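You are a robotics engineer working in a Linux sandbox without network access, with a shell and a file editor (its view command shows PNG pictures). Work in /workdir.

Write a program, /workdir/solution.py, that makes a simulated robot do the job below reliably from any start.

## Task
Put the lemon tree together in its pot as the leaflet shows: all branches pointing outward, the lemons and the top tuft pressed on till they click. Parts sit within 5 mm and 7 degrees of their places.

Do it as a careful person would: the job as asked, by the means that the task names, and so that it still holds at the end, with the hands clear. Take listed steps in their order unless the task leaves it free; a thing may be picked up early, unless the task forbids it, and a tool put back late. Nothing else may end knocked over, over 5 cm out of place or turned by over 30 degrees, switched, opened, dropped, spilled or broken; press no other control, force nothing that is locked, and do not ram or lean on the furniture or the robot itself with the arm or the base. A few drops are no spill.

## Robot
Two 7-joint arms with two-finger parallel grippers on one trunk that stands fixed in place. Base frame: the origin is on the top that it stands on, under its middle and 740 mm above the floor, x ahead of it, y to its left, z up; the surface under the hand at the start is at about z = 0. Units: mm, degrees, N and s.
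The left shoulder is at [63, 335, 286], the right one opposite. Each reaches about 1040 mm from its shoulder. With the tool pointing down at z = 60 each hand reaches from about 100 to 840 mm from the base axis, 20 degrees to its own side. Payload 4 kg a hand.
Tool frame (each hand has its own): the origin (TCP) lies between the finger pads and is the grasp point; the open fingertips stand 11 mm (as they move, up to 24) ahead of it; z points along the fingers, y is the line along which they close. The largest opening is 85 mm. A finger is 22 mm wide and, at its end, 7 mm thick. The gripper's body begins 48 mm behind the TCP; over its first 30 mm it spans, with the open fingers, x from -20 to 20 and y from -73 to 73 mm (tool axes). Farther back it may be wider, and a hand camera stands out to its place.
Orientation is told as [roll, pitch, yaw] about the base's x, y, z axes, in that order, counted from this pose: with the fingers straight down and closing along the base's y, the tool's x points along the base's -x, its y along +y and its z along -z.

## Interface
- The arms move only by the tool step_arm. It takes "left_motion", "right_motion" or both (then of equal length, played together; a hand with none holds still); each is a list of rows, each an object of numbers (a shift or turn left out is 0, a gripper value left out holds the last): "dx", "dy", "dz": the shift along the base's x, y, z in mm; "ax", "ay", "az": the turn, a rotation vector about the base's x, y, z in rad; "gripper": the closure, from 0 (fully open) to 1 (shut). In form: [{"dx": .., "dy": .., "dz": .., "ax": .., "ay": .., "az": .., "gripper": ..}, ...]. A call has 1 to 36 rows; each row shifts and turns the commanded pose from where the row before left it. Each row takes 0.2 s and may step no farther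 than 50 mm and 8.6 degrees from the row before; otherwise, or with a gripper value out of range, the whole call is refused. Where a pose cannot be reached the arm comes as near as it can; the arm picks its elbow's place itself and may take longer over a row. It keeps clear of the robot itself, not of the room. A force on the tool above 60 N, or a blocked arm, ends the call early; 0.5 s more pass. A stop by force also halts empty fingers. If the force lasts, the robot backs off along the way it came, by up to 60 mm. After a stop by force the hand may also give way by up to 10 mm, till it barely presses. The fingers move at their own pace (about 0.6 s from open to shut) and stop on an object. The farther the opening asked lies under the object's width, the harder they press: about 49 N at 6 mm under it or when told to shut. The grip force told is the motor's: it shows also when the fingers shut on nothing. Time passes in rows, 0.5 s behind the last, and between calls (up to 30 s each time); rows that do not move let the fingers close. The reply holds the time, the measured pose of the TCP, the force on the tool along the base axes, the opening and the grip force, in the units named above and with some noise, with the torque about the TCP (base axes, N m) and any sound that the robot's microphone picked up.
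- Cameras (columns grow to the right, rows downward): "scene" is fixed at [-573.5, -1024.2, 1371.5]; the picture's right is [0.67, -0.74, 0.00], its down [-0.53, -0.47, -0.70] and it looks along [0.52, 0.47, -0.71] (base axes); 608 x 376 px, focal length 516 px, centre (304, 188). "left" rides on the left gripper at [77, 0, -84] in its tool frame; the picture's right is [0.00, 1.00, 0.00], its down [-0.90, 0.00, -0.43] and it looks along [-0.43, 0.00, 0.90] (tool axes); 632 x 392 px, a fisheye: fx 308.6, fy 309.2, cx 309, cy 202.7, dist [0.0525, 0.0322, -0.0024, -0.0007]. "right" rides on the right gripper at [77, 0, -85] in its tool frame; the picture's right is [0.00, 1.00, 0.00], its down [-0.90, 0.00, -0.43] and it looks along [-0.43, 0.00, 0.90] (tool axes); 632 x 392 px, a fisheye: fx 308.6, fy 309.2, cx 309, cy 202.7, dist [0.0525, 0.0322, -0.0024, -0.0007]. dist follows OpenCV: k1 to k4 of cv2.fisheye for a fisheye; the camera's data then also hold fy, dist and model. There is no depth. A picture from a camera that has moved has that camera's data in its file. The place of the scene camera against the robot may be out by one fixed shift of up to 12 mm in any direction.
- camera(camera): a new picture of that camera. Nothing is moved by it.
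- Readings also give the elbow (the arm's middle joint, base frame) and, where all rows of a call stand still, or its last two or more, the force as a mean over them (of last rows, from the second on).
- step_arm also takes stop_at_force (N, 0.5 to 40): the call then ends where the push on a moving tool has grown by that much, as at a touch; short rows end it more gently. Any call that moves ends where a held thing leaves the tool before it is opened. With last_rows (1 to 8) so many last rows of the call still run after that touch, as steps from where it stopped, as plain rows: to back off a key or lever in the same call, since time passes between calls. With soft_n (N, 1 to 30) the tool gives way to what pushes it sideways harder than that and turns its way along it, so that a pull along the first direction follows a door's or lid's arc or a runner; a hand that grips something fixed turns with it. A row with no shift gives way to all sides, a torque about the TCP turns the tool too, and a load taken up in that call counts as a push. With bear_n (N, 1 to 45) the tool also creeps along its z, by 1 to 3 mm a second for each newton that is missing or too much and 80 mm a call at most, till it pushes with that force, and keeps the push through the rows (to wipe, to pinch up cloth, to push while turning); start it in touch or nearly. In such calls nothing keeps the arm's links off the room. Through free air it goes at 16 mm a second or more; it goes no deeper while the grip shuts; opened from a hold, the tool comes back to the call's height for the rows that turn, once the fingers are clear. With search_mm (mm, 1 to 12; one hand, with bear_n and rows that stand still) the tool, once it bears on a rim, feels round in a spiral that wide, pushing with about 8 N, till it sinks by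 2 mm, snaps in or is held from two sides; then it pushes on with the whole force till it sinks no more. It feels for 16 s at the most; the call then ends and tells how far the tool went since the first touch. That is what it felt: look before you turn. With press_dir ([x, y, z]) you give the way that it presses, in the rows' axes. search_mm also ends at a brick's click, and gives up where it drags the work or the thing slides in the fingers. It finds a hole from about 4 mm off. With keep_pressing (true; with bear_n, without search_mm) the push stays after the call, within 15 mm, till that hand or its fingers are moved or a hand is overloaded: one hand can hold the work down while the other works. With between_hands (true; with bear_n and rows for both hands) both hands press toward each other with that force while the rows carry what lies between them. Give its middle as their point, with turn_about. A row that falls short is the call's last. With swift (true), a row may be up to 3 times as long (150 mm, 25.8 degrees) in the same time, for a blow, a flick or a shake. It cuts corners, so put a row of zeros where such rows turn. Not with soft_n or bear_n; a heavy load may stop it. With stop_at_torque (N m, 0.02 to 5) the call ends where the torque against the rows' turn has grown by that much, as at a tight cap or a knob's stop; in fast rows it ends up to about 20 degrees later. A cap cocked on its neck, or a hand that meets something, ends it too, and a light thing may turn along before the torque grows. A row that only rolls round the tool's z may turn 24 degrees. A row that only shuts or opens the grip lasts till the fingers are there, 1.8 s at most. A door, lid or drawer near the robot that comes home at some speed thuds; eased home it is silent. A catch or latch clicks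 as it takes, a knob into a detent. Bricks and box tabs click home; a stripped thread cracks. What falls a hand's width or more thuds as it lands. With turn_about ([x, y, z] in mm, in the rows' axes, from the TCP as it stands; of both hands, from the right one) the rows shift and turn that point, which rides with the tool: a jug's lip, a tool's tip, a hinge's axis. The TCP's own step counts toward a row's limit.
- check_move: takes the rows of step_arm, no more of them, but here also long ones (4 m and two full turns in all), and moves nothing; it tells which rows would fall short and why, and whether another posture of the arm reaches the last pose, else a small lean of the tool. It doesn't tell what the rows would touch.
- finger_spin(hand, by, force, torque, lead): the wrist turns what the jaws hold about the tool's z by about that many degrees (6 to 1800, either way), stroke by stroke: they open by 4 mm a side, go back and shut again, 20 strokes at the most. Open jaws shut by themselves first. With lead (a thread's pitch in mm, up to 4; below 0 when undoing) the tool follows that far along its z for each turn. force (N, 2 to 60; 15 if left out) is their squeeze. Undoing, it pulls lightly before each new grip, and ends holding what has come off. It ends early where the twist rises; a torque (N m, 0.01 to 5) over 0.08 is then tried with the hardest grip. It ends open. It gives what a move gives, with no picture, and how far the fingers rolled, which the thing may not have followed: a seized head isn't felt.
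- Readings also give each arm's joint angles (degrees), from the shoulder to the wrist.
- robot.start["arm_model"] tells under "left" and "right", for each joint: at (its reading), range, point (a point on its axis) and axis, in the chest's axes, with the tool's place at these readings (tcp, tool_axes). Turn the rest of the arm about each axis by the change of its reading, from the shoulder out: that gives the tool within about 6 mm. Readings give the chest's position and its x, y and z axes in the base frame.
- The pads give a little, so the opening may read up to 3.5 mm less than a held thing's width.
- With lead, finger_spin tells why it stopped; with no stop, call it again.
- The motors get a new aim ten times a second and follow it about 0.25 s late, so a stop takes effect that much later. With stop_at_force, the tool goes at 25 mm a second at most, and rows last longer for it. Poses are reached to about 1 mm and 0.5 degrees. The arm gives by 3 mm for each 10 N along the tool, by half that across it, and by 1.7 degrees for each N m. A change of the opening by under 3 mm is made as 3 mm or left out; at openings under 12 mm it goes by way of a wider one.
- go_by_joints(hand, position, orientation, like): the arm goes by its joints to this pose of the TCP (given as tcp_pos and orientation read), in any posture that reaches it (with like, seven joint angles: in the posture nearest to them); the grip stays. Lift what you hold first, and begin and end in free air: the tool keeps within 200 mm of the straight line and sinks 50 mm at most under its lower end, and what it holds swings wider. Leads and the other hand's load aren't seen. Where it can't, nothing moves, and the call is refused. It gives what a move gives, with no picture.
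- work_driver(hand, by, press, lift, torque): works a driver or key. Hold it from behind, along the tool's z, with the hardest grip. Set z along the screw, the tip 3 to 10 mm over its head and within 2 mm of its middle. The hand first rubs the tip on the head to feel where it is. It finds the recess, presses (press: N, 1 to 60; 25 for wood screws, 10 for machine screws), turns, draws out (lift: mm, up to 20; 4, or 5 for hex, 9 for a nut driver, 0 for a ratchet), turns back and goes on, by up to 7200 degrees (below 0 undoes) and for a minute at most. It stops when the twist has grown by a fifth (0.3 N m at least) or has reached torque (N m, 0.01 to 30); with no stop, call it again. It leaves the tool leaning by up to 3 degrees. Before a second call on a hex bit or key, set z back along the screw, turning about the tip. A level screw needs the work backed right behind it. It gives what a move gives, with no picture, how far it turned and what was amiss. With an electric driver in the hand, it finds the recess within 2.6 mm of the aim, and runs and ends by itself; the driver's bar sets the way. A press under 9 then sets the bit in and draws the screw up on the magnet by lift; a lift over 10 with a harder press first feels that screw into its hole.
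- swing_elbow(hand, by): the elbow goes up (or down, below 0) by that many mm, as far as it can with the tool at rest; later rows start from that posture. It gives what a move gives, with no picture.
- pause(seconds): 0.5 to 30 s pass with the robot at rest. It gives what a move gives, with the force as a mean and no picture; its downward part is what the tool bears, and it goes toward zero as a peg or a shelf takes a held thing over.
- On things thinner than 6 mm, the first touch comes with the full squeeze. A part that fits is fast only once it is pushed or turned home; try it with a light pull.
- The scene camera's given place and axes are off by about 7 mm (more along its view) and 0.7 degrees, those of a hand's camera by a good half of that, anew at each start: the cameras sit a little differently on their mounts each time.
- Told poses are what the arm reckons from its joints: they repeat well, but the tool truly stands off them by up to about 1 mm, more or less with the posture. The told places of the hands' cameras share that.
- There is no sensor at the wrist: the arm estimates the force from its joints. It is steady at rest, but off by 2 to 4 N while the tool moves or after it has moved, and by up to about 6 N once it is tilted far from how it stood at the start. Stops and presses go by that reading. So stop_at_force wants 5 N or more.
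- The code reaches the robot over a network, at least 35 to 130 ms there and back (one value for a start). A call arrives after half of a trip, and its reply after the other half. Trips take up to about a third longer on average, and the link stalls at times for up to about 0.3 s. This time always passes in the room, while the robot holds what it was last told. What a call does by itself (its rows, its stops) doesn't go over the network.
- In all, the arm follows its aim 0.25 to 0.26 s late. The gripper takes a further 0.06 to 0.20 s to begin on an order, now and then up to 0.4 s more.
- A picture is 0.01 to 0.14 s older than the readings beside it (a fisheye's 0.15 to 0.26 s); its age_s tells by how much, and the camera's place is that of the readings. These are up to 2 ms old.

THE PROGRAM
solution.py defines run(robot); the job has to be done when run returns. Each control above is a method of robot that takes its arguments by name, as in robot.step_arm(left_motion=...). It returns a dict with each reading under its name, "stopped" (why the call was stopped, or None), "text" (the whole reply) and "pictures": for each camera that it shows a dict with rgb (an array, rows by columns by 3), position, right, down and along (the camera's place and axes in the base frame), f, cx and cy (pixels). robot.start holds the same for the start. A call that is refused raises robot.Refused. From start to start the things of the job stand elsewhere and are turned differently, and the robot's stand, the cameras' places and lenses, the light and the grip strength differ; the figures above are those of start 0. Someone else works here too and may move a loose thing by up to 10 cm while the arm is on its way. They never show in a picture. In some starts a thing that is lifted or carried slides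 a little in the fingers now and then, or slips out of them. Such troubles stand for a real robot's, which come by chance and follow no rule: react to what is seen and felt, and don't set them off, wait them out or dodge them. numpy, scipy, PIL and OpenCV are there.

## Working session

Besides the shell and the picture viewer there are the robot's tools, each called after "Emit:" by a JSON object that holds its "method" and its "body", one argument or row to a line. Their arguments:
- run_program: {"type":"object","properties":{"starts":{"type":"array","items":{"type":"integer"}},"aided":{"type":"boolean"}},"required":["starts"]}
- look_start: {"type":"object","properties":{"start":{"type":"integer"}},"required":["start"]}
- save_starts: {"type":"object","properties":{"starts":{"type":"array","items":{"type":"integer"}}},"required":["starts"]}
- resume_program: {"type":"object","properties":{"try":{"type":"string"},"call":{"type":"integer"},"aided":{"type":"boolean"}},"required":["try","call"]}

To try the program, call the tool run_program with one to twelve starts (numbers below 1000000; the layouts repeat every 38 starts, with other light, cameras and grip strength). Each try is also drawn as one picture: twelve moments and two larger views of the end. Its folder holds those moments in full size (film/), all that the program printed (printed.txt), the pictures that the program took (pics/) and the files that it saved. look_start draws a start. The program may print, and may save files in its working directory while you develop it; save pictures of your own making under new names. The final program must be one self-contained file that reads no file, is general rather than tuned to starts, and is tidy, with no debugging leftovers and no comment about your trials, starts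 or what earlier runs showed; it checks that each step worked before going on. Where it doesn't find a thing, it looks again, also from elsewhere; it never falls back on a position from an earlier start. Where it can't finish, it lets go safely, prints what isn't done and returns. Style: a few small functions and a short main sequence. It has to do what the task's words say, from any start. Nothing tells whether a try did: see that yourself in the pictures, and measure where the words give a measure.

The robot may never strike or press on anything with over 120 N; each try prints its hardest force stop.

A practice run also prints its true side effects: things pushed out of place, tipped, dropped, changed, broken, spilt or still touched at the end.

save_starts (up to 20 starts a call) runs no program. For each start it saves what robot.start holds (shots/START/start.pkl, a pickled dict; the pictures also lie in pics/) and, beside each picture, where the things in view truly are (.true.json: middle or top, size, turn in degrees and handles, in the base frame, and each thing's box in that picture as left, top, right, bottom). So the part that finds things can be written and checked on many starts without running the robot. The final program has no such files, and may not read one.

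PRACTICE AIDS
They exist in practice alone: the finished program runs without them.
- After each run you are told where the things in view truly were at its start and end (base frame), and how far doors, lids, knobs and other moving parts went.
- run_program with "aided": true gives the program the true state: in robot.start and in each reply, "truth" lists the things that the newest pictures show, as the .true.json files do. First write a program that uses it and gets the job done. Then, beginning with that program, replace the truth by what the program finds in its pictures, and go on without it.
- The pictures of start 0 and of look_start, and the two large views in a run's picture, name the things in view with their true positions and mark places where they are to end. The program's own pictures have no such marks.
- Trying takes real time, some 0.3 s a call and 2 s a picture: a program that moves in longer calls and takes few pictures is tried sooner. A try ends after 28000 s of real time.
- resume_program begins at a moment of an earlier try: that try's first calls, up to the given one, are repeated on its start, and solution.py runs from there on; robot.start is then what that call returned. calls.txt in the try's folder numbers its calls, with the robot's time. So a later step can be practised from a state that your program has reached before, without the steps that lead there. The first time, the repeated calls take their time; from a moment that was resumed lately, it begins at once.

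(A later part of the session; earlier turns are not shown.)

```bash
cd /workdir; mkdir -p src exp; cat > src/s00_geom.py <<'EOF'
import itertools
import time

import cv2
import numpy as np
from scipy import ndimage
from scipy.spatial import cKDTree
from scipy.spatial.transform import Rotation

HANDS = ("left", "right")
X, Y, Z = np.eye(3)
DOWN = np.diag([-1.0, 1.0, -1.0])


class Setback(Exception):
    """A step did not work; it may be tried again."""


# ---------------------------------------------------------------- poses (4 x 4, mm)

def unit(v):
    v = np.asarray(v, float)
    return v / np.maximum(np.linalg.norm(v, axis=-1, keepdims=True), 1e-9)


def pose(rot=np.eye(3), pos=(0, 0, 0)):
    rot, pos = np.asarray(rot, float), np.asarray(pos, float)
    out = np.zeros(np.broadcast_shapes(rot.shape[:-2], pos.shape[:-1]) + (4, 4))
    out[..., :3, :3], out[..., :3, 3], out[..., 3, 3] = rot, pos, 1
    return out


def spin(vec):
    """Rotation matrices of rotation vectors."""
    vec = np.asarray(vec, float)
    return Rotation.from_rotvec(vec.reshape(-1, 3)).as_matrix().reshape(vec.shape[:-1] + (3, 3))


def turn(axis, degrees):
    return pose(spin(np.radians(degrees)[..., None] * unit(axis)))


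def shift(vec):
    return pose(pos=vec)


def inv(frame):
    back = np.swapaxes(frame[..., :3, :3], -1, -2)
    return pose(back, -(back @ frame[..., :3, 3:])[..., 0])


def apply(frame, points):
    """Points (n, 3) or one point carried by one frame or by a stack of frames."""
    points = np.asarray(points, float)
    if points.ndim == 1:
        return frame[..., :3, :3] @ points + frame[..., :3, 3]
    return points @ np.swapaxes(frame[..., :3, :3], -1, -2) + frame[..., None, :3, 3]


def rotvec(rot):
    return Rotation.from_matrix(rot.reshape(-1, 3, 3)).as_rotvec().reshape(rot.shape[:-2] + (3,))


def gap(a, b):
    """The shift and the rotation vector, both in base axes, that lead from pose a to pose b."""
    return b[..., :3, 3] - a[..., :3, 3], rotvec(b[..., :3, :3] @ np.swapaxes(a[..., :3, :3], -1, -2))


def apart(a, b):
    """How far two poses differ, in mm and degrees."""
    step, twist = gap(a, b)
    return np.linalg.norm(step, axis=-1), np.degrees(np.linalg.norm(twist, axis=-1))


def between(a, b, shares):
    step, twist = gap(a, b)
    shares = np.asarray(shares, float)[..., None]
    return pose(spin(shares * twist) @ a[:3, :3], a[:3, 3] + shares * step)


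def frame_from(z, y, pos=(0, 0, 0)):
    """The frame with this z axis and a y axis as near to y as may be."""
    z = unit(z)
    x = unit(np.cross(y, z))
    return pose(np.stack(np.broadcast_arrays(x, np.cross(z, x), z), -1), pos)


def wrap(angle, period=2 * np.pi):
    return (angle + period / 2) % period - period / 2
EOF
cat > src/s10_kin.py <<'EOF'
from s00_geom import *


# ---------------------------------------------------------------- arm kinematics

def euler_zyz(rot, sign):
    """Angles a, b, c with rot = Rz(a) Ry(b) Rz(c), where b has the given sign."""
    return (np.arctan2(sign * rot[..., 1, 2], sign * rot[..., 0, 2]),
            sign * np.arccos(np.clip(rot[..., 2, 2], -1, 1)),
            np.arctan2(sign * rot[..., 2, 1], -sign * rot[..., 2, 0]))


class Arm:
    """Forward and inverse kinematics of one arm; joint angles are in rad."""

    def __init__(self, model, chest):
        self.limits = np.radians(model["range"])
        self.points, self.axes, back = [], [], shift(chest)
        for point, axis, at in zip(np.array(model["point"]), unit(model["axis"]), model["at"]):
            self.points.append(apply(back, point))
            self.axes.append(back[:3, :3] @ axis)
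            back = back @ shift(point) @ turn(axis, -at) @ shift(-point)
        self.tool = back @ frame_from(model["tool_axes"][2], model["tool_axes"][1], model["tcp"])
        self.points, self.axes = np.array(self.points), np.array(self.axes)
        self.signs = np.sign(self.axes.sum(1))
        self.shoulder = np.r_[self.points[0, :2], self.points[1, 2]]
        self.upper, self.fore, self.hand = np.diff(np.r_[self.points[[1, 3, 5], 2], self.tool[2, 3]])

    def chain(self, q):
        """Joint points, joint axes and the tool's pose."""
        rot, pos, points, axes = np.eye(3), np.zeros(q.shape[:-1] + (3,)), [], []
        for i, (point, axis) in enumerate(zip(self.points, self.axes)):
            cross = np.cross(np.eye(3), axis)
            angle = q[..., i, None, None]
            points.append(rot @ point + pos)
            rot = rot @ (np.eye(3) + np.sin(angle) * cross + (1 - np.cos(angle)) * (cross @ cross))
            axes.append(rot @ axis)
            pos = points[-1] - rot @ point
        return np.stack(points, -2), np.stack(axes, -2), pose(rot, pos) @ self.tool

    def polish(self, q, target, rounds=3):
        """The postures next to q that reach the targets, and how far they stay off."""
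        for _ in range(rounds):
            points, axes, tool = self.chain(q)
            step, twist = gap(tool, target)
            jac = np.concatenate([np.cross(axes, tool[..., None, :3, 3] - points) / 300, axes], -1)
            miss = np.concatenate([step / 300, twist], -1)[..., None]
            q = q + (jac @ np.linalg.solve(np.swapaxes(jac, -1, -2) @ jac + 1e-4 * np.eye(6), miss))[..., 0]
        mm, degrees = apart(self.chain(q)[2], target)
        return q, mm + degrees

    def postures(self, targets, swivels=np.arange(-90, 91, 15)):
        """For n tool poses, (n, m, 7) postures that about reach them; NaN where none does."""
        reach = (targets[:, :3, 3] - self.hand * targets[:, :3, 2] - self.shoulder)[:, None]
        length = np.linalg.norm(reach, axis=-1)
        with np.errstate(invalid="ignore"):
            bend = np.arccos((length ** 2 - self.upper ** 2 - self.fore ** 2) / (2 * self.upper * self.fore))
        rise = np.nan_to_num(np.arctan2(self.fore * np.sin(bend), self.upper + self.fore * np.cos(bend)))
        along = unit(reach)
        side = unit(np.cross(Z, along))
        angle = np.radians(swivels)[None, :, None]
        hinge = np.cos(angle) * side + np.sin(angle) * np.cross(along, side)
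        limb = np.cos(rise)[..., None] * along + np.sin(rise)[..., None] * np.cross(along, hinge)
        upper = frame_from(limb, hinge)[..., :3, :3]
        fore = upper @ spin(np.nan_to_num(bend)[..., None] * Y)
        wrist = np.swapaxes(fore, -1, -2) @ (targets[:, None, :3, :3] @ self.tool[:3, :3].T)
        found = [np.stack(np.broadcast_arrays(*euler_zyz(upper, a), bend, *euler_zyz(wrist, b)), -1)
                 for a in (1, -1) for b in (1, -1)]
        return np.concatenate(found, 1) * self.signs

    def margin(self, q):
        """Degrees left to the nearest joint limit."""
        room = np.minimum(q - self.limits[:, 0], self.limits[:, 1] - q).min(-1)
        return np.nan_to_num(np.degrees(room), nan=-99)
EOF
cat > build.py <<'EOF'
"""build.py [extra files...]: concatenates src/s*.py (+ extras) to solution.py"""
import sys,glob,re
files=sorted(glob.glob('/workdir/src/s*.py'))+sys.argv[1:]
out=[]
for f in files:
    t=open(f).read()
    t=re.sub(r'^from s\d\d_\w+ import \*\n','',t,flags=re.M)
    out.append(t.strip('\n')+'\n')
open('/workdir/solution.py','w').write('\n\n'.join(out))
EOF
cd src; python3 -c "
from s10_kin import *
import pickle
np.set_printoptions(precision=1,suppress=True,linewidth=150)
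s=pickle.load(open('../shots/0/start.pkl','rb'))
for h in HANDS:
    a=Arm(s['arm_model'][h],s['chest position'])
    q=np.radians(s[h+'_joint angles']); T=a.chain(q)[2]; print(T,a.signs,a.upper,a.fore,a.hand)
    Q=a.postures(T[None])[0]; print(apart(a.chain(Q)[2],T)[0].max(),apart(a.chain(Q)[2],T)[1].max())
    Q2,e=a.polish(Q,T); print(e.max()); print(np.degrees(Q2[:13:2]))
    t=time.time(); a.postures(np.repeat(T[None],1000,0)); print(time.time()-t)
"
```

```text
[[ -1.   -0.   -0.  459.5]
 [ -0.    1.   -0.   24.7]
 [  0.   -0.   -1.  364.6]
 [  0.    0.    0.    1. ]] [-1.  1.  1.  1.  1.  1.  1.] 420.82511627547785 314.2820883150205 309.50001375158763
24.949077052525634 0.01982942929159208
5.240054383409233e-07
[[   8.3   57.6 -107.1   59.7   67.2  118.9  101. ]
 [   6.5   45.2  -81.2   59.6   46.5  105.2  111.4]
 [  14.1   33.3  -47.9   60.    24.1   95.7  125.7]
 [  37.2   26.6    0.    61.2   -0.1   92.2  142.8]
 [  62.4   30.6   48.6   62.4  -22.7   95.7  159.6]
 [  72.4   42.2   83.6   62.9  -44.   105.7  174.4]
 [  71.1   55.6  110.1   62.9  -64.3  120.7 -174.8]]
0.022008419036865234
[[  -1.    -0.    -0.   483.6]
 [  -0.     1.    -0.  -380. ]
 [   0.    -0.    -1.   349.3]
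 [   0.     0.     0.     1. ]] [ 1.  1. -1.  1. -1.  1. -1.] 420.8005557463362 314.32342252581407 309.5000887973199
24.908288598011193 0.012057157249479216
2.788944296709692e-07
[[  36.7   55.6  117.6   81.7  -55.3  117.4 -117.5]
 [  42.4   39.2   96.    81.8  -39.7  100.1 -132.9]
 [  35.5   22.9   64.5   81.6  -20.5   88.2 -152.1]
 [  -6.9   15.7    0.1   80.1    0.    84.2 -173. ]
 [ -45.7   26.6  -62.7   78.7   23.5   88.5  165.1]
 [ -50.6   42.2  -91.8   78.5   43.    99.7  147.1]
 [ -45.2   57.5 -113.6   78.7   59.2  115.9  132.4]]
0.008601665496826172
```

```bash
cd /workdir; cat > exp/common.py <<'EOF'
import pickle
CAM=frame_from([-0.4308,0,0.9024],[-0.9024,0,-0.4308],[77,0,-84.5])
def reading_pose(r,h):
    return pose(Rotation.from_euler('xyz',r[h+'_orientation'],degrees=True).as_matrix()@DOWN,r[h+'_tcp_pos'])
class Bot:
    def __init__(s,robot):
        s.r=robot; s.last=robot.start; s.shots=[]
        m=robot.start['arm_model'] if 'arm_model' in robot.start else pickle.load(open('/workdir/shots/0/start.pkl','rb'))['arm_model']
        s.arms={h:Arm(m[h],robot.start['chest position']) for h in HANDS}
    def T(s,h): return reading_pose(s.last,h)
    def q(s,h): return np.radians(s.last[h+'_joint angles'])
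    def line(s,h,T,g=None,step=40,still=1,**kw):
        d,rv=gap(s.T(h),T)
        n=int(max(1,np.ceil(np.linalg.norm(d)/step),np.ceil(np.degrees(np.linalg.norm(rv))/8)))
        row=dict(zip(['dx','dy','dz','ax','ay','az'],map(float,np.r_[d,rv]/n)))
        if g is not None: row['gripper']=g
        s.last=s.r.step_arm(**{h+'_motion':[row]*n+[{'dx':0}]*still},**kw)
        return s.last
    def grip(s,h,g):
        s.last=s.r.step_arm(**{h+'_motion':[{'gripper':g}]+[{'dx':0}]*2}); return s.last
    def best(s,h,Ts):
        a=s.arms[h]; Q=a.postures(Ts,np.arange(-45,46,15))
        c=np.abs(Q-s.q(h)).max(-1)*20+np.maximum(0,25-a.margin(Q))*3+np.abs(np.tile(np.arange(-45,46,15),4))*.3
        c=np.where(a.margin(Q)>6,c,1e9)
        i,j=np.unravel_index(np.nanargmin(c),c.shape)
        if c[i,j]>1e8: return None,None
        return Ts[i],a.polish(Q[i,j],Ts[i])[0]
    def go(s,h,Ts):
        T,q=s.best(h,Ts.reshape(-1,4,4))
        if T is None: print('unreachable'); return False
        o=Rotation.from_matrix(T[:3,:3]@DOWN.T).as_euler('xyz',degrees=True)
        t0=s.last['t']; q0=s.q(h); w=time.time()
        try: s.last=s.r.go_by_joints(hand=h,position=T[:3,3].tolist(),orientation=o.tolist(),like=np.degrees(q).tolist())
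        except s.r.Refused as e: print('refused',e); return False
        print('go',h,'dq',np.degrees(np.abs(q-q0).max()).round(),'dt',round(s.last['t']-t0,1),'real',round(time.time()-w,1),'off',np.round(apart(s.T(h),T),2),'qoff',np.degrees(s.q(h)-q).round(1),s.last['stopped'])
        return True
    def snap(s,h,tag=''):
        s.last=s.r.pause(seconds=0.5); w=time.time()
        r=s.r.camera(camera=h)
        s.shots.append(dict(tag=tag,hand=h,pic=r['pictures'][h],tools={k:s.T(k) for k in HANDS},width={k:s.last[k+'_grip_width'] for k in HANDS},truth=r.get('truth')))
        pickle.dump(s.shots,open('shots.pkl','wb'))
    def view(s,h,target,dist,tilt,az,rolls=None,tag='',via=False):
        # camera stands at azimuth az from the target, tilt from the vertical
        d=-np.array([np.sin(np.radians(tilt))*np.cos(np.radians(az)),np.sin(np.radians(tilt))*np.sin(np.radians(az)),np.cos(np.radians(tilt))])
        out=np.array([np.cos(np.radians(az)),np.sin(np.radians(az)),0])
        C=frame_from(d,-out if tilt<1 else Z,np.array(target)-dist*d)
        Ts=C@turn(Z,np.array([0.] if rolls is None else rolls,float))@inv(CAM)
        if via:
            s.line(h,shift([0,0,max(0,230-s.T(h)[2,3])])@s.T(h),still=0)
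            up=shift(np.c_[np.zeros((len(Ts),2)),np.maximum(0,230-Ts[:,2,3])])@Ts
            if not s.go(h,up): return
            k=np.argmin(apart(up,s.T(h))[1]); q0=s.q(h); s.line(h,Ts[k]); print('  line dq',np.degrees(s.q(h)-q0).round(),np.round(apart(s.T(h),Ts[k]),2))
        elif not s.go(h,Ts): return
        s.snap(h,tag)
EOF
cat > exp/e1.py <<'EOF'
def run(robot):
    b=Bot(robot)
    b.go('left',pose(DOWN,[380,380,380]))
    pot=[400,-152,75]
    for tilt,az in [(25,180),(25,135),(25,90),(25,45),(25,0),(25,-45),(25,-90),(25,-135),(0,180),(50,180),(50,-90),(50,90)]:
        b.view('right',pot,200,tilt,az,tag='pot')
    for name,p,views in [('thin',[583,-241,21],[(5,180),(30,215),(30,35),(55,125),(55,-55),(60,215)]),
                   ('thick',[391,-509,18],[(5,180),(30,197),(30,17),(55,-73),(60,17),(45,-120)]),
                   ('sprig',[632,-468,20],[(5,180),(60,90),(60,-90),(40,-90),(45,180),(55,0)]),
                   ('tuft',[490,-345,72],[(5,180),(65,180),(65,-90),(65,90)]),
                   ('branch',[282,-0,20],[])]:
        for tilt,az in views: b.view('right',p,175,tilt,az,rolls=[-20,0,20],tag=name,via=True)
    b.line('right',shift([0,0,150])@b.T('right'))
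    b.go('right',pose(DOWN,[380,-480,380]))
    for tilt,az in [(25,180),(25,135),(25,90),(25,45),(25,0),(25,-45),(25,-90),(25,-135),(0,180),(50,180),(50,90)]:
        b.view('left',pot,200,tilt,az,tag='pot')
    for name,p,views in [('branch',[211,-142,20],[(5,90),(60,90),(60,-90),(40,90),(40,0)]),
                   ('rackbranch',[420,213,37],[(5,180),(60,180),(60,90),(45,135)]),
                   ('lemon',[256,52,61],[(5,180),(65,180),(65,-90)])]:
        for tilt,az in views: b.view('left',p,175,tilt,az,rolls=[-20,0,20],tag=name,via=True)
    print(b.last['text'])
EOF
python3 build.py exp/common.py exp/e1.py
```

```text
(no output)
```

Emit:
{"method": "run_program", "body": {
  "starts": [0]
}}

```text
start 0: the program ran to its end; ended at 426 s after 223 calls; force stops 0; side effects: none; picture: runs/003_start0/film.png
truly, at the start (base frame, mm): painted pot middle [400.0, -152.0, 40.0], turned 21.0 degrees; thick trunk middle [391.0, -509.0, 18.0], turned 107.0 degrees; thin trunk middle [583.0, -241.0, 21.0], turned 125.0 degrees; long branch middle [211.0, -142.0, 20.0], turned 180.0 degrees; blossom sprig middle [129.0, -472.0, 20.0], turned -71.0 degrees; long branch middle [282.0, 294.0, 20.0], turned 177.0 degrees; blossom sprig middle [178.0, -361.0, 25.0], turned 4.0 degrees; long branch middle [420.0, 213.0, 37.0], turned 93.0 degrees; blossom sprig middle [314.0, -543.0, 20.0], turned 94.0 degrees; long branch middle [506.0, 217.0, 37.0], turned 93.0 degrees; blossom sprig middle [632.0, -468.0, 20.0], turned 178.0 degrees; imitation lemon middle [256.0, 52.0, 61.0], turned -87.0 degrees; imitation lemon middle [342.0, 57.0, 61.0], turned -87.0 degrees; imitation lemon middle [428.0, 61.0, 61.0], turned -87.0 degrees; imitation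 lemon middle [514.0, 65.0, 61.0], turned -87.0 degrees; leaf tuft middle [490.0, -345.0, 72.0], turned -90.0 degrees
truly, at the end (base frame, mm): painted pot middle [400.0, -152.0, 40.0], turned 21.0 degrees; thick trunk middle [391.0, -509.0, 18.0], turned 107.0 degrees; thin trunk middle [583.0, -241.0, 21.0], turned 125.0 degrees; long branch middle [211.0, -142.0, 20.0], turned 180.0 degrees; blossom sprig middle [129.0, -472.0, 20.0], turned -71.0 degrees; long branch middle [282.0, 294.0, 20.0], turned 177.0 degrees; blossom sprig middle [178.0, -361.0, 25.0], turned 4.0 degrees; long branch middle [420.0, 213.0, 37.0], turned 93.0 degrees; blossom sprig middle [314.0, -543.0, 20.0], turned 94.0 degrees; long branch middle [506.0, 217.0, 37.0], turned 93.0 degrees; blossom sprig middle [632.0, -468.0, 20.0], turned 178.0 degrees; imitation lemon middle [256.0, 52.0, 61.0], turned -87.0 degrees; imitation lemon middle [342.0, 57.0, 61.0], turned -87.0 degrees; imitation lemon middle [428.0, 61.0, 61.0], turned -87.0 degrees; imitation lemon middle [514.0, 65.0, 61.0], turned -87.0 degrees; leaf tuft middle [490.0, -345.0, 72.0], turned -90.0 degrees
.7 off [0.67 0.33] qoff [-1.2 -0.  -1.7 -0.1  1.   0.5 -0.8] None
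go left dq 99.0 dt 6.2 real 3.0 off [0.61 0.3 ] qoff [-0.5 -0.1 -0.9 -0.3  1.   0.1 -0.8] None
refused it found no way there; nothing moved
go left dq 29.0 dt 2.2 real 1.1 off [0.32 0.25] qoff [-0.9 -0.  -1.3 -0.2  1.   0.3 -1.2] None
  line dq [ -2.  22.  -2.  10. -51.   8.  60.] [1.05 0.32]
unreachable
go left dq 35.0 dt 2.6 real 1.2 off [0.48 0.28] qoff [-2.3 -0.6 -3.3  0.3  1.3  1.2 -0.9] None
  line dq [ -7.  13.  -8.  10. -16.  18.  18.] [0.52 0.29]
go left dq 104.0 dt 5.9 real 2.8 off [0.51 0.26] qoff [-1.8 -0.8 -3.9 -0.2  2.1  1.1 -1.9] None
  line dq [-2.  9. -4. 11. -7. 17. 10.] [0.5 0.5]
go left dq 141.0 dt 7.9 real 3.9 off [0.52 0.19] qoff [-0.4 -0.1 -0.4 -0.   0.   0.   0.1] None
  line dq [-2. 10. -5.  9. -7. 16.  7.] [0.85 0.16]
go left dq 92.0 dt 4.7 real 2.4 off [0.28 0.1 ] qoff [-0.7  1.3  0.6  0.  -3.6 -0.7  4. ] None
  line dq [-21.  -2. -33.   8. -22.  21.  12.] [52.01  0.18]
go left dq 116.0 dt 6.9 real 3.4 off [0.56 0.26] qoff [-0.7 -0.2 -1.2 -0.2  0.5  0.4 -0.7] None
  line dq [ -8.  16.  -8.   9. -14.  13.  22.] [1.   0.27]
go left dq 72.0 dt 4.5 real 2.3 off [0.21 0.22] qoff [-3.9 -0.9 -5.  -0.1  1.1  1.  -1.2] None
  line dq [-15.  19. -10.  11. -29.   8.  34.] [0.79 0.29]
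go left dq 74.0 dt 4.5 real 2.4 off [0.37 0.27] qoff [-1.1 -0.5 -1.6  0.   0.5  0.4 -0.5] None
  line dq [-4.  9. -6.  8. -7. 13.  8.] [0.72 0.17]
go left dq 154.0 dt 9.1 real 4.6 off [0.78 0.41] qoff [-2.1  0.  -2.9  0.2  0.9  0.4 -1. ] None
  line dq [  1.  16.   1.   7.   9. -15. -18.] [0.9  0.34]
go left dq 53.0 dt 3.6 real 2.0 off [0.47 0.23] qoff [-1.5 -0.9 -3.1 -0.1  1.4 -0.1 -2. ] None
  line dq [ -1.   9.  -3.   6.  -4. -14.  -3.] [0.53 0.13]
t: 426.3
left_tcp_pos: [244.5, 5.9, 117.1]
left_orientation: [-22.5, -35.9, 112.5]
left_contact_force: [-3.2, -0.7, 0.0]
left_mean force: [-3.21, -0.69, -0.07]
left_moment: [-0.01, -0.2, -0.27]
left_grip_width: 85.1
left_grasp_force: 0.0
left_joint angles: [95.2, 52.4, 36.1, 86.1, -2.4, 82.0, 13.6]
left_elbow: [36.1, -5.0, 539.0]
right_tcp_pos: [379.8, -479.8, 380.2]
right_orientation: [0.1, 0.1, 0.1]
right_contact_force: [0.6, -0.2, -0.9]
right_mean force: [0.58, -0.16, -0.86]
right_moment: [0.03, 0.08, 0.0]
right_grip_width: 85.1
right_grasp_force: 0.0
right_joint angles: [29.5, 7.6, 63.9, 88.8, -6.8, 88.0, -145.4]
right_elbow: [118.2, -308.1, 701.9]
chest position: [0.1, 0.1, 285.7]
chest axes: [[1.0, 0.0, 0.0], [0.0, 1.0, 0.0], [0.0, 0.0, 1.0]]
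```

```bash
cd /workdir; ls runs; head -40 runs/003*/printed.txt | cut -c1-150
```

```text
002_start0
003_start0
go left dq 83.0 dt 4.4 real 1.9 off [0.41 0.24] qoff [ 0.8 -0.7 -0.2 -0.1  0.6  0.6 -0.9] None
go right dq 146.0 dt 10.4 real 4.5 off [0.43 0.1 ] qoff [ 0.7 -0.7  1.5  0.  -1.1  0.5  1.2] None
go right dq 46.0 dt 3.0 real 1.4 off [0.4  0.33] qoff [ 1.4 -1.2  2.7 -0.1 -1.9  0.8  2.3] None
go right dq 47.0 dt 3.1 real 1.4 off [0.55 0.3 ] qoff [ 1.2 -1.1  2.6 -0.1 -2.1  0.8  2.4] None
go right dq 166.0 dt 12.6 real 5.8 off [0.67 0.23] qoff [ 0.8 -0.   1.3  0.3 -0.9 -0.3  1. ] None
go right dq 46.0 dt 3.1 real 1.5 off [0.36 0.3 ] qoff [ 0.3 -0.1  0.8  0.1 -0.7 -0.1  0.8] None
go right dq 46.0 dt 3.0 real 1.6 off [0.08 0.18] qoff [ 0.7 -0.   0.9  0.  -0.1 -0.   0.1] None
go right dq 45.0 dt 3.1 real 1.5 off [0.37 0.22] qoff [ 1.9 -0.1  2.2  0.1 -0.7 -0.2  0.7] None
go right dq 35.0 dt 2.4 real 1.2 off [0.35 0.24] qoff [-0.6  0.  -0.7 -0.1  0.1  0.1 -0. ] None
go right dq 166.0 dt 10.0 real 5.0 off [0.39 0.02] qoff [-1.2 -0.5 -2.3 -0.2  1.2  0.5 -1.2] None
go right dq 70.0 dt 4.4 real 2.2 off [0.62 0.27] qoff [ 0.1  0.2  0.4  0.2 -1.3 -0.1  1.7] None
go right dq 118.0 dt 6.7 real 3.2 off [0.66 0.28] qoff [-0.9 -0.1 -1.1  0.2  0.3  0.4 -0.1] None
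go right dq 127.0 dt 7.2 real 3.7 off [0.62 0.28] qoff [-1.3  0.1 -2.4 -0.1  1.4  0.4 -1.4] None
go right dq 119.0 dt 6.6 real 3.3 off [0.22 0.32] qoff [-0.5  0.3 -2.1 -0.4  1.7  0.1 -0.8] None
  line dq [ -1.   6.  -2.  14.   1. -20.   3.] [0.46 0.17]
go right dq 171.0 dt 12.4 real 6.4 off [0.34 0.33] qoff [-0.6  0.2 -0.9  0.3  0.5  0.1 -0.4] None
  line dq [  5.  10.   9.  10.  11.  17. -11.] [0.72 0.34]
go right dq 146.0 dt 8.5 real 4.2 off [0.38 0.25] qoff [ 0.7  0.   1.2 -0.1 -0.5  0.1  0.2] None
  line dq [ -0.   8.  -0.  12.   0. -20.  -1.] [1.43 0.13]
go right dq 38.0 dt 2.7 real 1.3 off [0.75 0.08] qoff [-1.4 -0.  -1.8  0.   0.8  0.5 -0.5] None
  line dq [  7.  15.  10.   9.  14. -20. -22.] [0.75 0.08]
go right dq 79.0 dt 4.7 real 2.1 off [0.26 0.23] qoff [ 0.6 -0.2  1.2  0.4 -0.7 -0.1  0.7] None
  line dq [ -0.  10.  -1.   9.  -1. -16.   8.] [0.85 0.35]
go right dq 63.0 dt 3.9 real 1.9 off [0.53 0.21] qoff [-1.  -0.1 -1.1 -0.   0.2 -0.2 -0. ] None
  line dq [ -9.  20.  -9.   9. -41.  -0.  43.] [1.05 0.31]
go right dq 61.0 dt 3.8 real 1.7 off [0.46 0.12] qoff [ 1.1  0.2  1.9  0.  -0.8  0.1  0.8] None
  line dq [ -2.  11.  -3.  10.  -4. -21.   0.] [0.42 0.13]
go right dq 29.0 dt 2.2 real 1.0 off [0.5  0.23] qoff [ 1.1 -0.1  1.5  0.  -0.6  0.   0.8] None
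  line dq [ -1.  15.  -2.  12.  -1. -26.   2.] [0.74 0.41]
go right dq 125.0 dt 7.1 real 2.9 off [0.56 0.16] qoff [ 3.  -1.   4.4  0.1 -1.7 -0.9  1.7] None
  line dq [  9.  14.  10.  12.  16. -21. -18.] [0.95 0.38]
go right dq 43.0 dt 2.7 real 1.2 off [0.49 0.34] qoff [-0.5 -0.1 -1.   0.   0.6 -0.3 -0.4] None
  line dq [  0.  12.   1.   9.  -1. -20.   5.] [0.84 0.29]
go right dq 36.0 dt 2.5 real 1.2 off [0.56 0.18] qoff [ 0.4 -0.1  0.6  0.1 -0.3 -0.3  0.2] None
  line dq [  0.  13.   1.   7.   0. -19.  -7.] [0.74 0.26]
go right dq 48.0 dt 3.2 real 1.7 off [0.41 0.24] qoff [ 1.5 -0.   1.7  0.1 -0.4  0.1  0.1] None
  line dq [ -4.  17.  -5.  11. -14. -25.  21.] [0.55 0.18]
unreachable
go right dq 82.0 dt 4.9 real 2.3 off [1.04 0.14] qoff [-0.8  0.2 -1.4 -0.2  0.8  0.5 -0.7] None
  line dq [  3.  12.   6.   8.   6. -17. -14.] [1.22 0.15]
```

```bash
cd /workdir; cat > dv.py <<'EOF'
import pickle, numpy as np, cv2, sys
sys.path.insert(0,'/workdir/src')
np.set_printoptions(precision=2,suppress=True,linewidth=170)
def grid(ims,cols,out='/workdir/v/a.png',labels=None):
    h=max(i.shape[0] for i in ims);w=max(i.shape[1] for i in ims)
    W=np.zeros((h*((len(ims)+cols-1)//cols),w*cols,3),np.uint8)
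    for k,i in enumerate(ims):
        i=np.ascontiguousarray(i if i.ndim==3 else np.dstack([i]*3)).astype(np.uint8)
        cv2.putText(i,str(labels[k] if labels is not None else k),(3,14),0,.5,(255,0,0),1)
        W[h*(k//cols):h*(k//cols)+i.shape[0],w*(k%cols):w*(k%cols)+i.shape[1]]=i
    cv2.imwrite(out,W[...,::-1])
def crop(rgb,c=(309,203),r=(100,100),sc=2):
    M=np.array([[1/sc,0,c[0]-r[0]],[0,1/sc,c[1]-r[1]]],float)
    return cv2.warpAffine(rgb,M,(int(2*r[0]*sc),int(2*r[1]*sc)),flags=cv2.INTER_CUBIC|cv2.WARP_INVERSE_MAP)
EOF
python3 -c "
from dv import *
S=pickle.load(open('runs/003_start0/shots.pkl','rb'))
print([(i,s['tag']) for i,s in enumerate(S)])
I=[i for i,s in enumerate(S) if s['tag'] in('thin','thick')]
grid([crop(S[i]['pic']['rgb'],r=(115,115),sc=2) for i in I],4,labels=I)
I=[i for i,s in enumerate(S) if s['tag'] not in('thin','thick','pot')]
grid([crop(S[i]['pic']['rgb'],r=(120,110),sc=1.6) for i in I],5,'v/b.png',labels=I)
"
```

```text
[(0, 'pot'), (1, 'pot'), (2, 'pot'), (3, 'pot'), (4, 'pot'), (5, 'pot'), (6, 'pot'), (7, 'pot'), (8, 'pot'), (9, 'pot'), (10, 'pot'), (11, 'pot'), (12, 'thin'), (13, 'thin'), (14, 'thin'), (15, 'thin'), (16, 'thin'), (17, 'thin'), (18, 'thick'), (19, 'thick'), (20, 'thick'), (21, 'thick'), (22, 'thick'), (23, 'thick'), (24, 'sprig'), (25, 'sprig'), (26, 'sprig'), (27, 'sprig'), (28, 'tuft'), (29, 'tuft'), (30, 'tuft'), (31, 'pot'), (32, 'pot'), (33, 'pot'), (34, 'pot'), (35, 'pot'), (36, 'pot'), (37, 'pot'), (38, 'pot'), (39, 'pot'), (40, 'pot'), (41, 'pot'), (42, 'branch'), (43, 'branch'), (44, 'branch'), (45, 'rackbranch'), (46, 'rackbranch'), (47, 'rackbranch'), (48, 'rackbranch'), (49, 'lemon'), (50, 'lemon'), (51, 'lemon')]
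```

View /workdir/v/a.png

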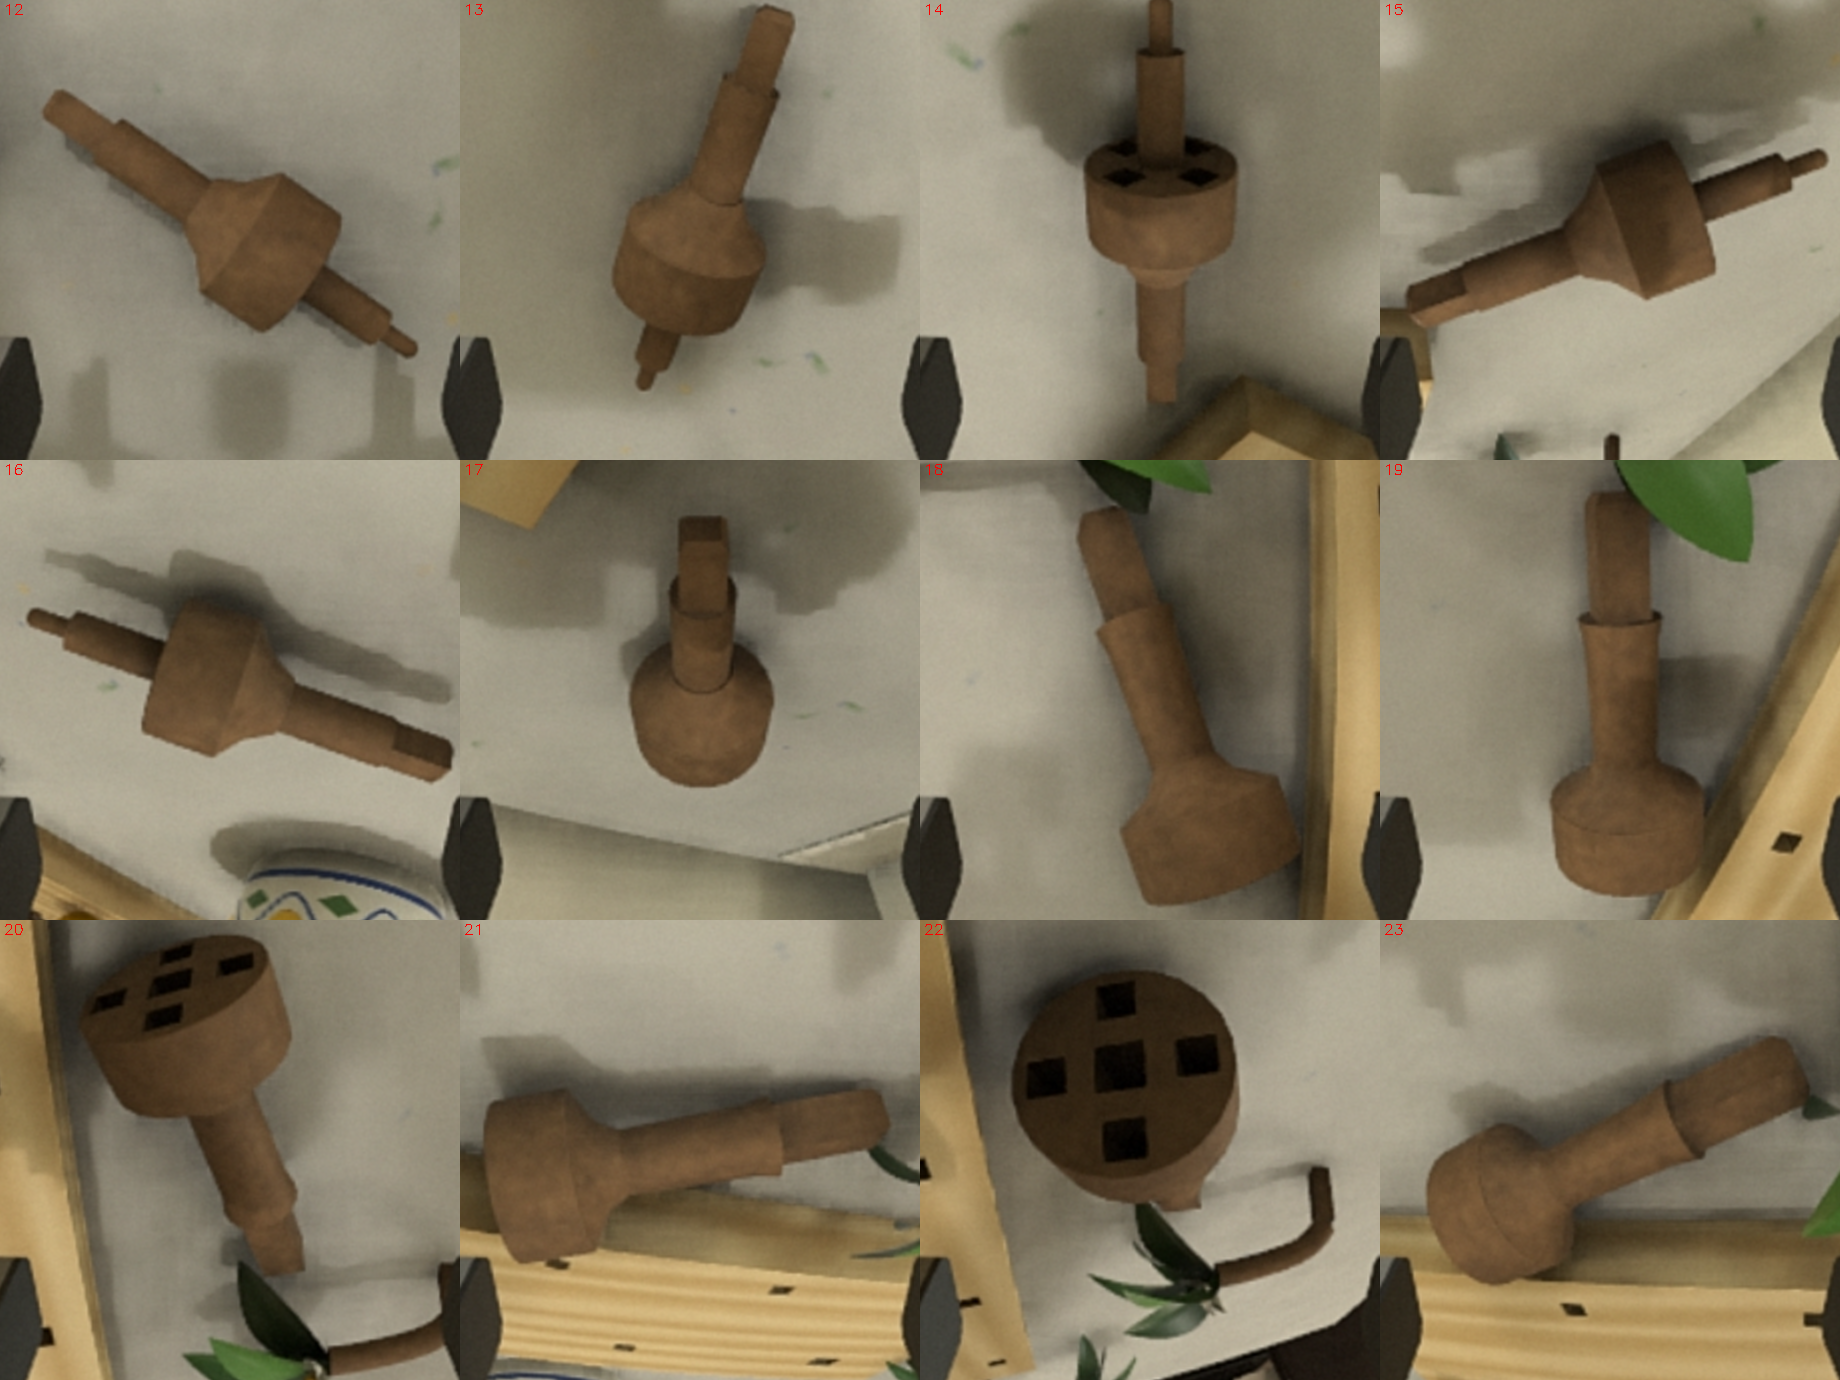

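View /workdir/v/b.png

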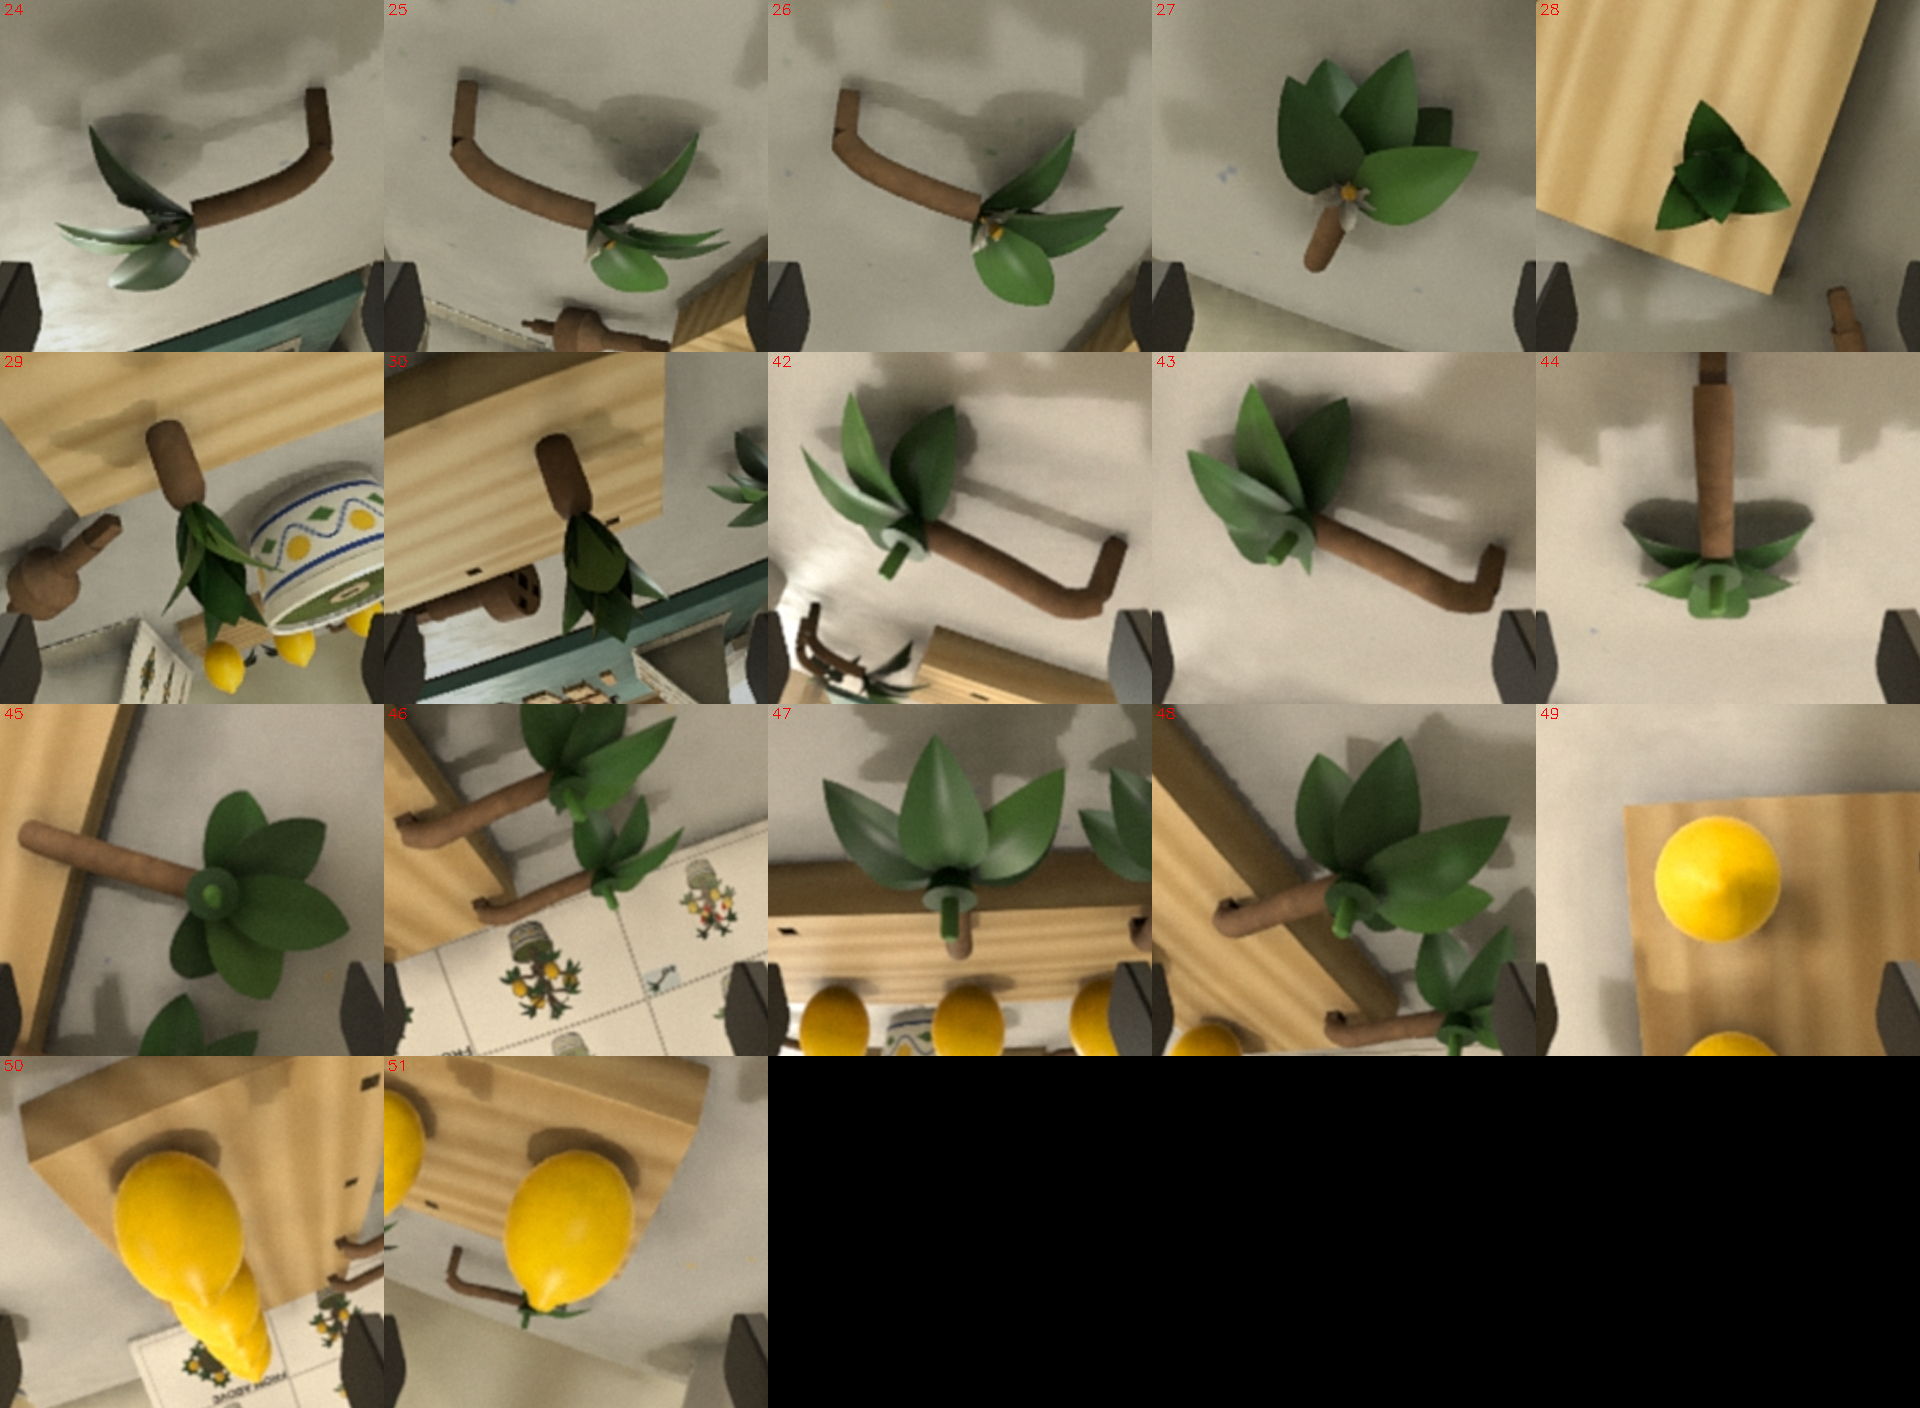

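```bash
cd /workdir; cat > exp/e2.py <<'EOF'
def run(robot):
    b=Bot(robot)
    T=pose(DOWN,[400,60,330])
    b.go('left',T)
    # right camera looks sideways at the left gripper
    for tilt,az,zz,d in [(90,-90,380,230),(90,-90,470,260)]:
        b.view('right',[400,60,zz],d,tilt,az,rolls=[-90,-45,0,45,90,135,180,-135],tag='grip')
    b.view('right',[400,60,390],230,90,-90,rolls=[-90,-45,0,45,90,135,180,-135],tag='grip')
    for yaw in (45,90):
        b.line('left',T@turn(Z,-yaw)); b.snap('right','grip')
    for g in (0.5,0.75,1):
        b.grip('left',g); b.snap('right','grip'); b.snap('left','own')
    for yaw in (135,180,270):
        b.line('left',T@turn(Z,-yaw)); b.snap('right','grip')
    b.grip('left',0)
    b.line('left',T@turn(Z,-135)); b.line('left',T)
    b.line('left',T@turn(Z,-90)); b.view('right',[400,60,480],280,90,-90,rolls=[-90,-45,0,45,90,135,180,-135],tag='grip')
    b.line('left',T); 
    b.go('right',pose(DOWN,[380,-480,380]))
    b.line('left',pose(spin([0,-.5,0])@DOWN,[400,200,450])); b.snap('left','room')
    b.line('left',pose(spin([0,0,1.2])@spin([0,-.5,0])@DOWN,[350,350,450])); b.snap('left','room')
    b.line('right',pose(spin([0,0,-.6])@spin([0,-.5,0])@DOWN,[400,-450,450])); b.snap('right','room')
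    b.line('left',pose(spin([0,.9,0])@DOWN,[350,100,400])); b.snap('left','room')
EOF
python3 build.py exp/common.py exp/e2.py
```

```text
(no output)
```

Emit:
{"method": "run_program", "body": {
  "starts": [0],
  "aided": true
}}

```text
start 0: the program ran to its end; ended at 80 s after 61 calls; force stops 0; side effects: none; picture: runs/004_start0/film.png
truly, at the start (base frame, mm): painted pot middle [400.0, -152.0, 40.0], turned 21.0 degrees; thick trunk middle [391.0, -509.0, 18.0], turned 107.0 degrees; thin trunk middle [583.0, -241.0, 21.0], turned 125.0 degrees; long branch middle [211.0, -142.0, 20.0], turned 180.0 degrees; blossom sprig middle [129.0, -472.0, 20.0], turned -71.0 degrees; long branch middle [282.0, 294.0, 20.0], turned 177.0 degrees; blossom sprig middle [178.0, -361.0, 25.0], turned 4.0 degrees; long branch middle [420.0, 213.0, 37.0], turned 93.0 degrees; blossom sprig middle [314.0, -543.0, 20.0], turned 94.0 degrees; long branch middle [506.0, 217.0, 37.0], turned 93.0 degrees; blossom sprig middle [632.0, -468.0, 20.0], turned 178.0 degrees; imitation lemon middle [256.0, 52.0, 61.0], turned -87.0 degrees; imitation lemon middle [342.0, 57.0, 61.0], turned -87.0 degrees; imitation lemon middle [428.0, 61.0, 61.0], turned -87.0 degrees; imitation lemon middle [514.0, 65.0, 61.0], turned -87.0 degrees; leaf tuft middle [490.0, -345.0, 72.0], turned -90.0 degrees
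truly, at the end (base frame, mm): painted pot middle [400.0, -152.0, 40.0], turned 21.0 degrees; thick trunk middle [391.0, -509.0, 18.0], turned 107.0 degrees; thin trunk middle [583.0, -241.0, 21.0], turned 125.0 degrees; long branch middle [211.0, -142.0, 20.0], turned 180.0 degrees; blossom sprig middle [129.0, -472.0, 20.0], turned -71.0 degrees; long branch middle [282.0, 294.0, 20.0], turned 177.0 degrees; blossom sprig middle [178.0, -361.0, 25.0], turned 4.0 degrees; long branch middle [420.0, 213.0, 37.0], turned 93.0 degrees; blossom sprig middle [314.0, -543.0, 20.0], turned 94.0 degrees; long branch middle [506.0, 217.0, 37.0], turned 93.0 degrees; blossom sprig middle [632.0, -468.0, 20.0], turned 178.0 degrees; imitation lemon middle [256.0, 52.0, 61.0], turned -87.0 degrees; imitation lemon middle [342.0, 57.0, 61.0], turned -87.0 degrees; imitation lemon middle [428.0, 61.0, 61.0], turned -87.0 degrees; imitation lemon middle [514.0, 65.0, 61.0], turned -87.0 degrees; leaf tuft middle [490.0, -345.0, 72.0], turned -90.0 degrees
go left dq 21.0 dt 1.7 real 0.8 off [0.68 0.22] qoff [-2.   0.  -2.7 -0.1  0.7 -0.  -0.5] None
go right dq 91.0 dt 5.3 real 2.4 off [0.75 0.18] qoff [ 0.   0.1 -0.1 -0.2  0.1  0.2 -0.3] None
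go right dq 13.0 dt 1.5 real 0.7 off [0.82 0.32] qoff [ 2.  -0.3  2.2  0.3 -0.2 -0.1  0. ] None
go right dq 11.0 dt 1.5 real 0.7 off [0.92 0.3 ] qoff [-0.2  0.  -0.2  0.2 -0.3 -0.2  0.3] None
go right dq 15.0 dt 1.5 real 0.8 off [0.68 0.3 ] qoff [ 3.2 -0.2  3.5  0.1 -0.3  0.1 -0.1] None
go right dq 69.0 dt 4.3 real 2.0 off [0.57 0.1 ] qoff [-2.4 -0.4 -3.  -0.1  0.5 -0.1 -0.7] None
```

```bash
cd /workdir; python3 -c "
from dv import *
S=pickle.load(open('runs/004_start0/shots.pkl','rb'))
grid([cv2.resize(s['pic']['rgb'],None,fx=.75,fy=.75,interpolation=cv2.INTER_AREA) for s in S],4)
"
```

```text
(no output)
```

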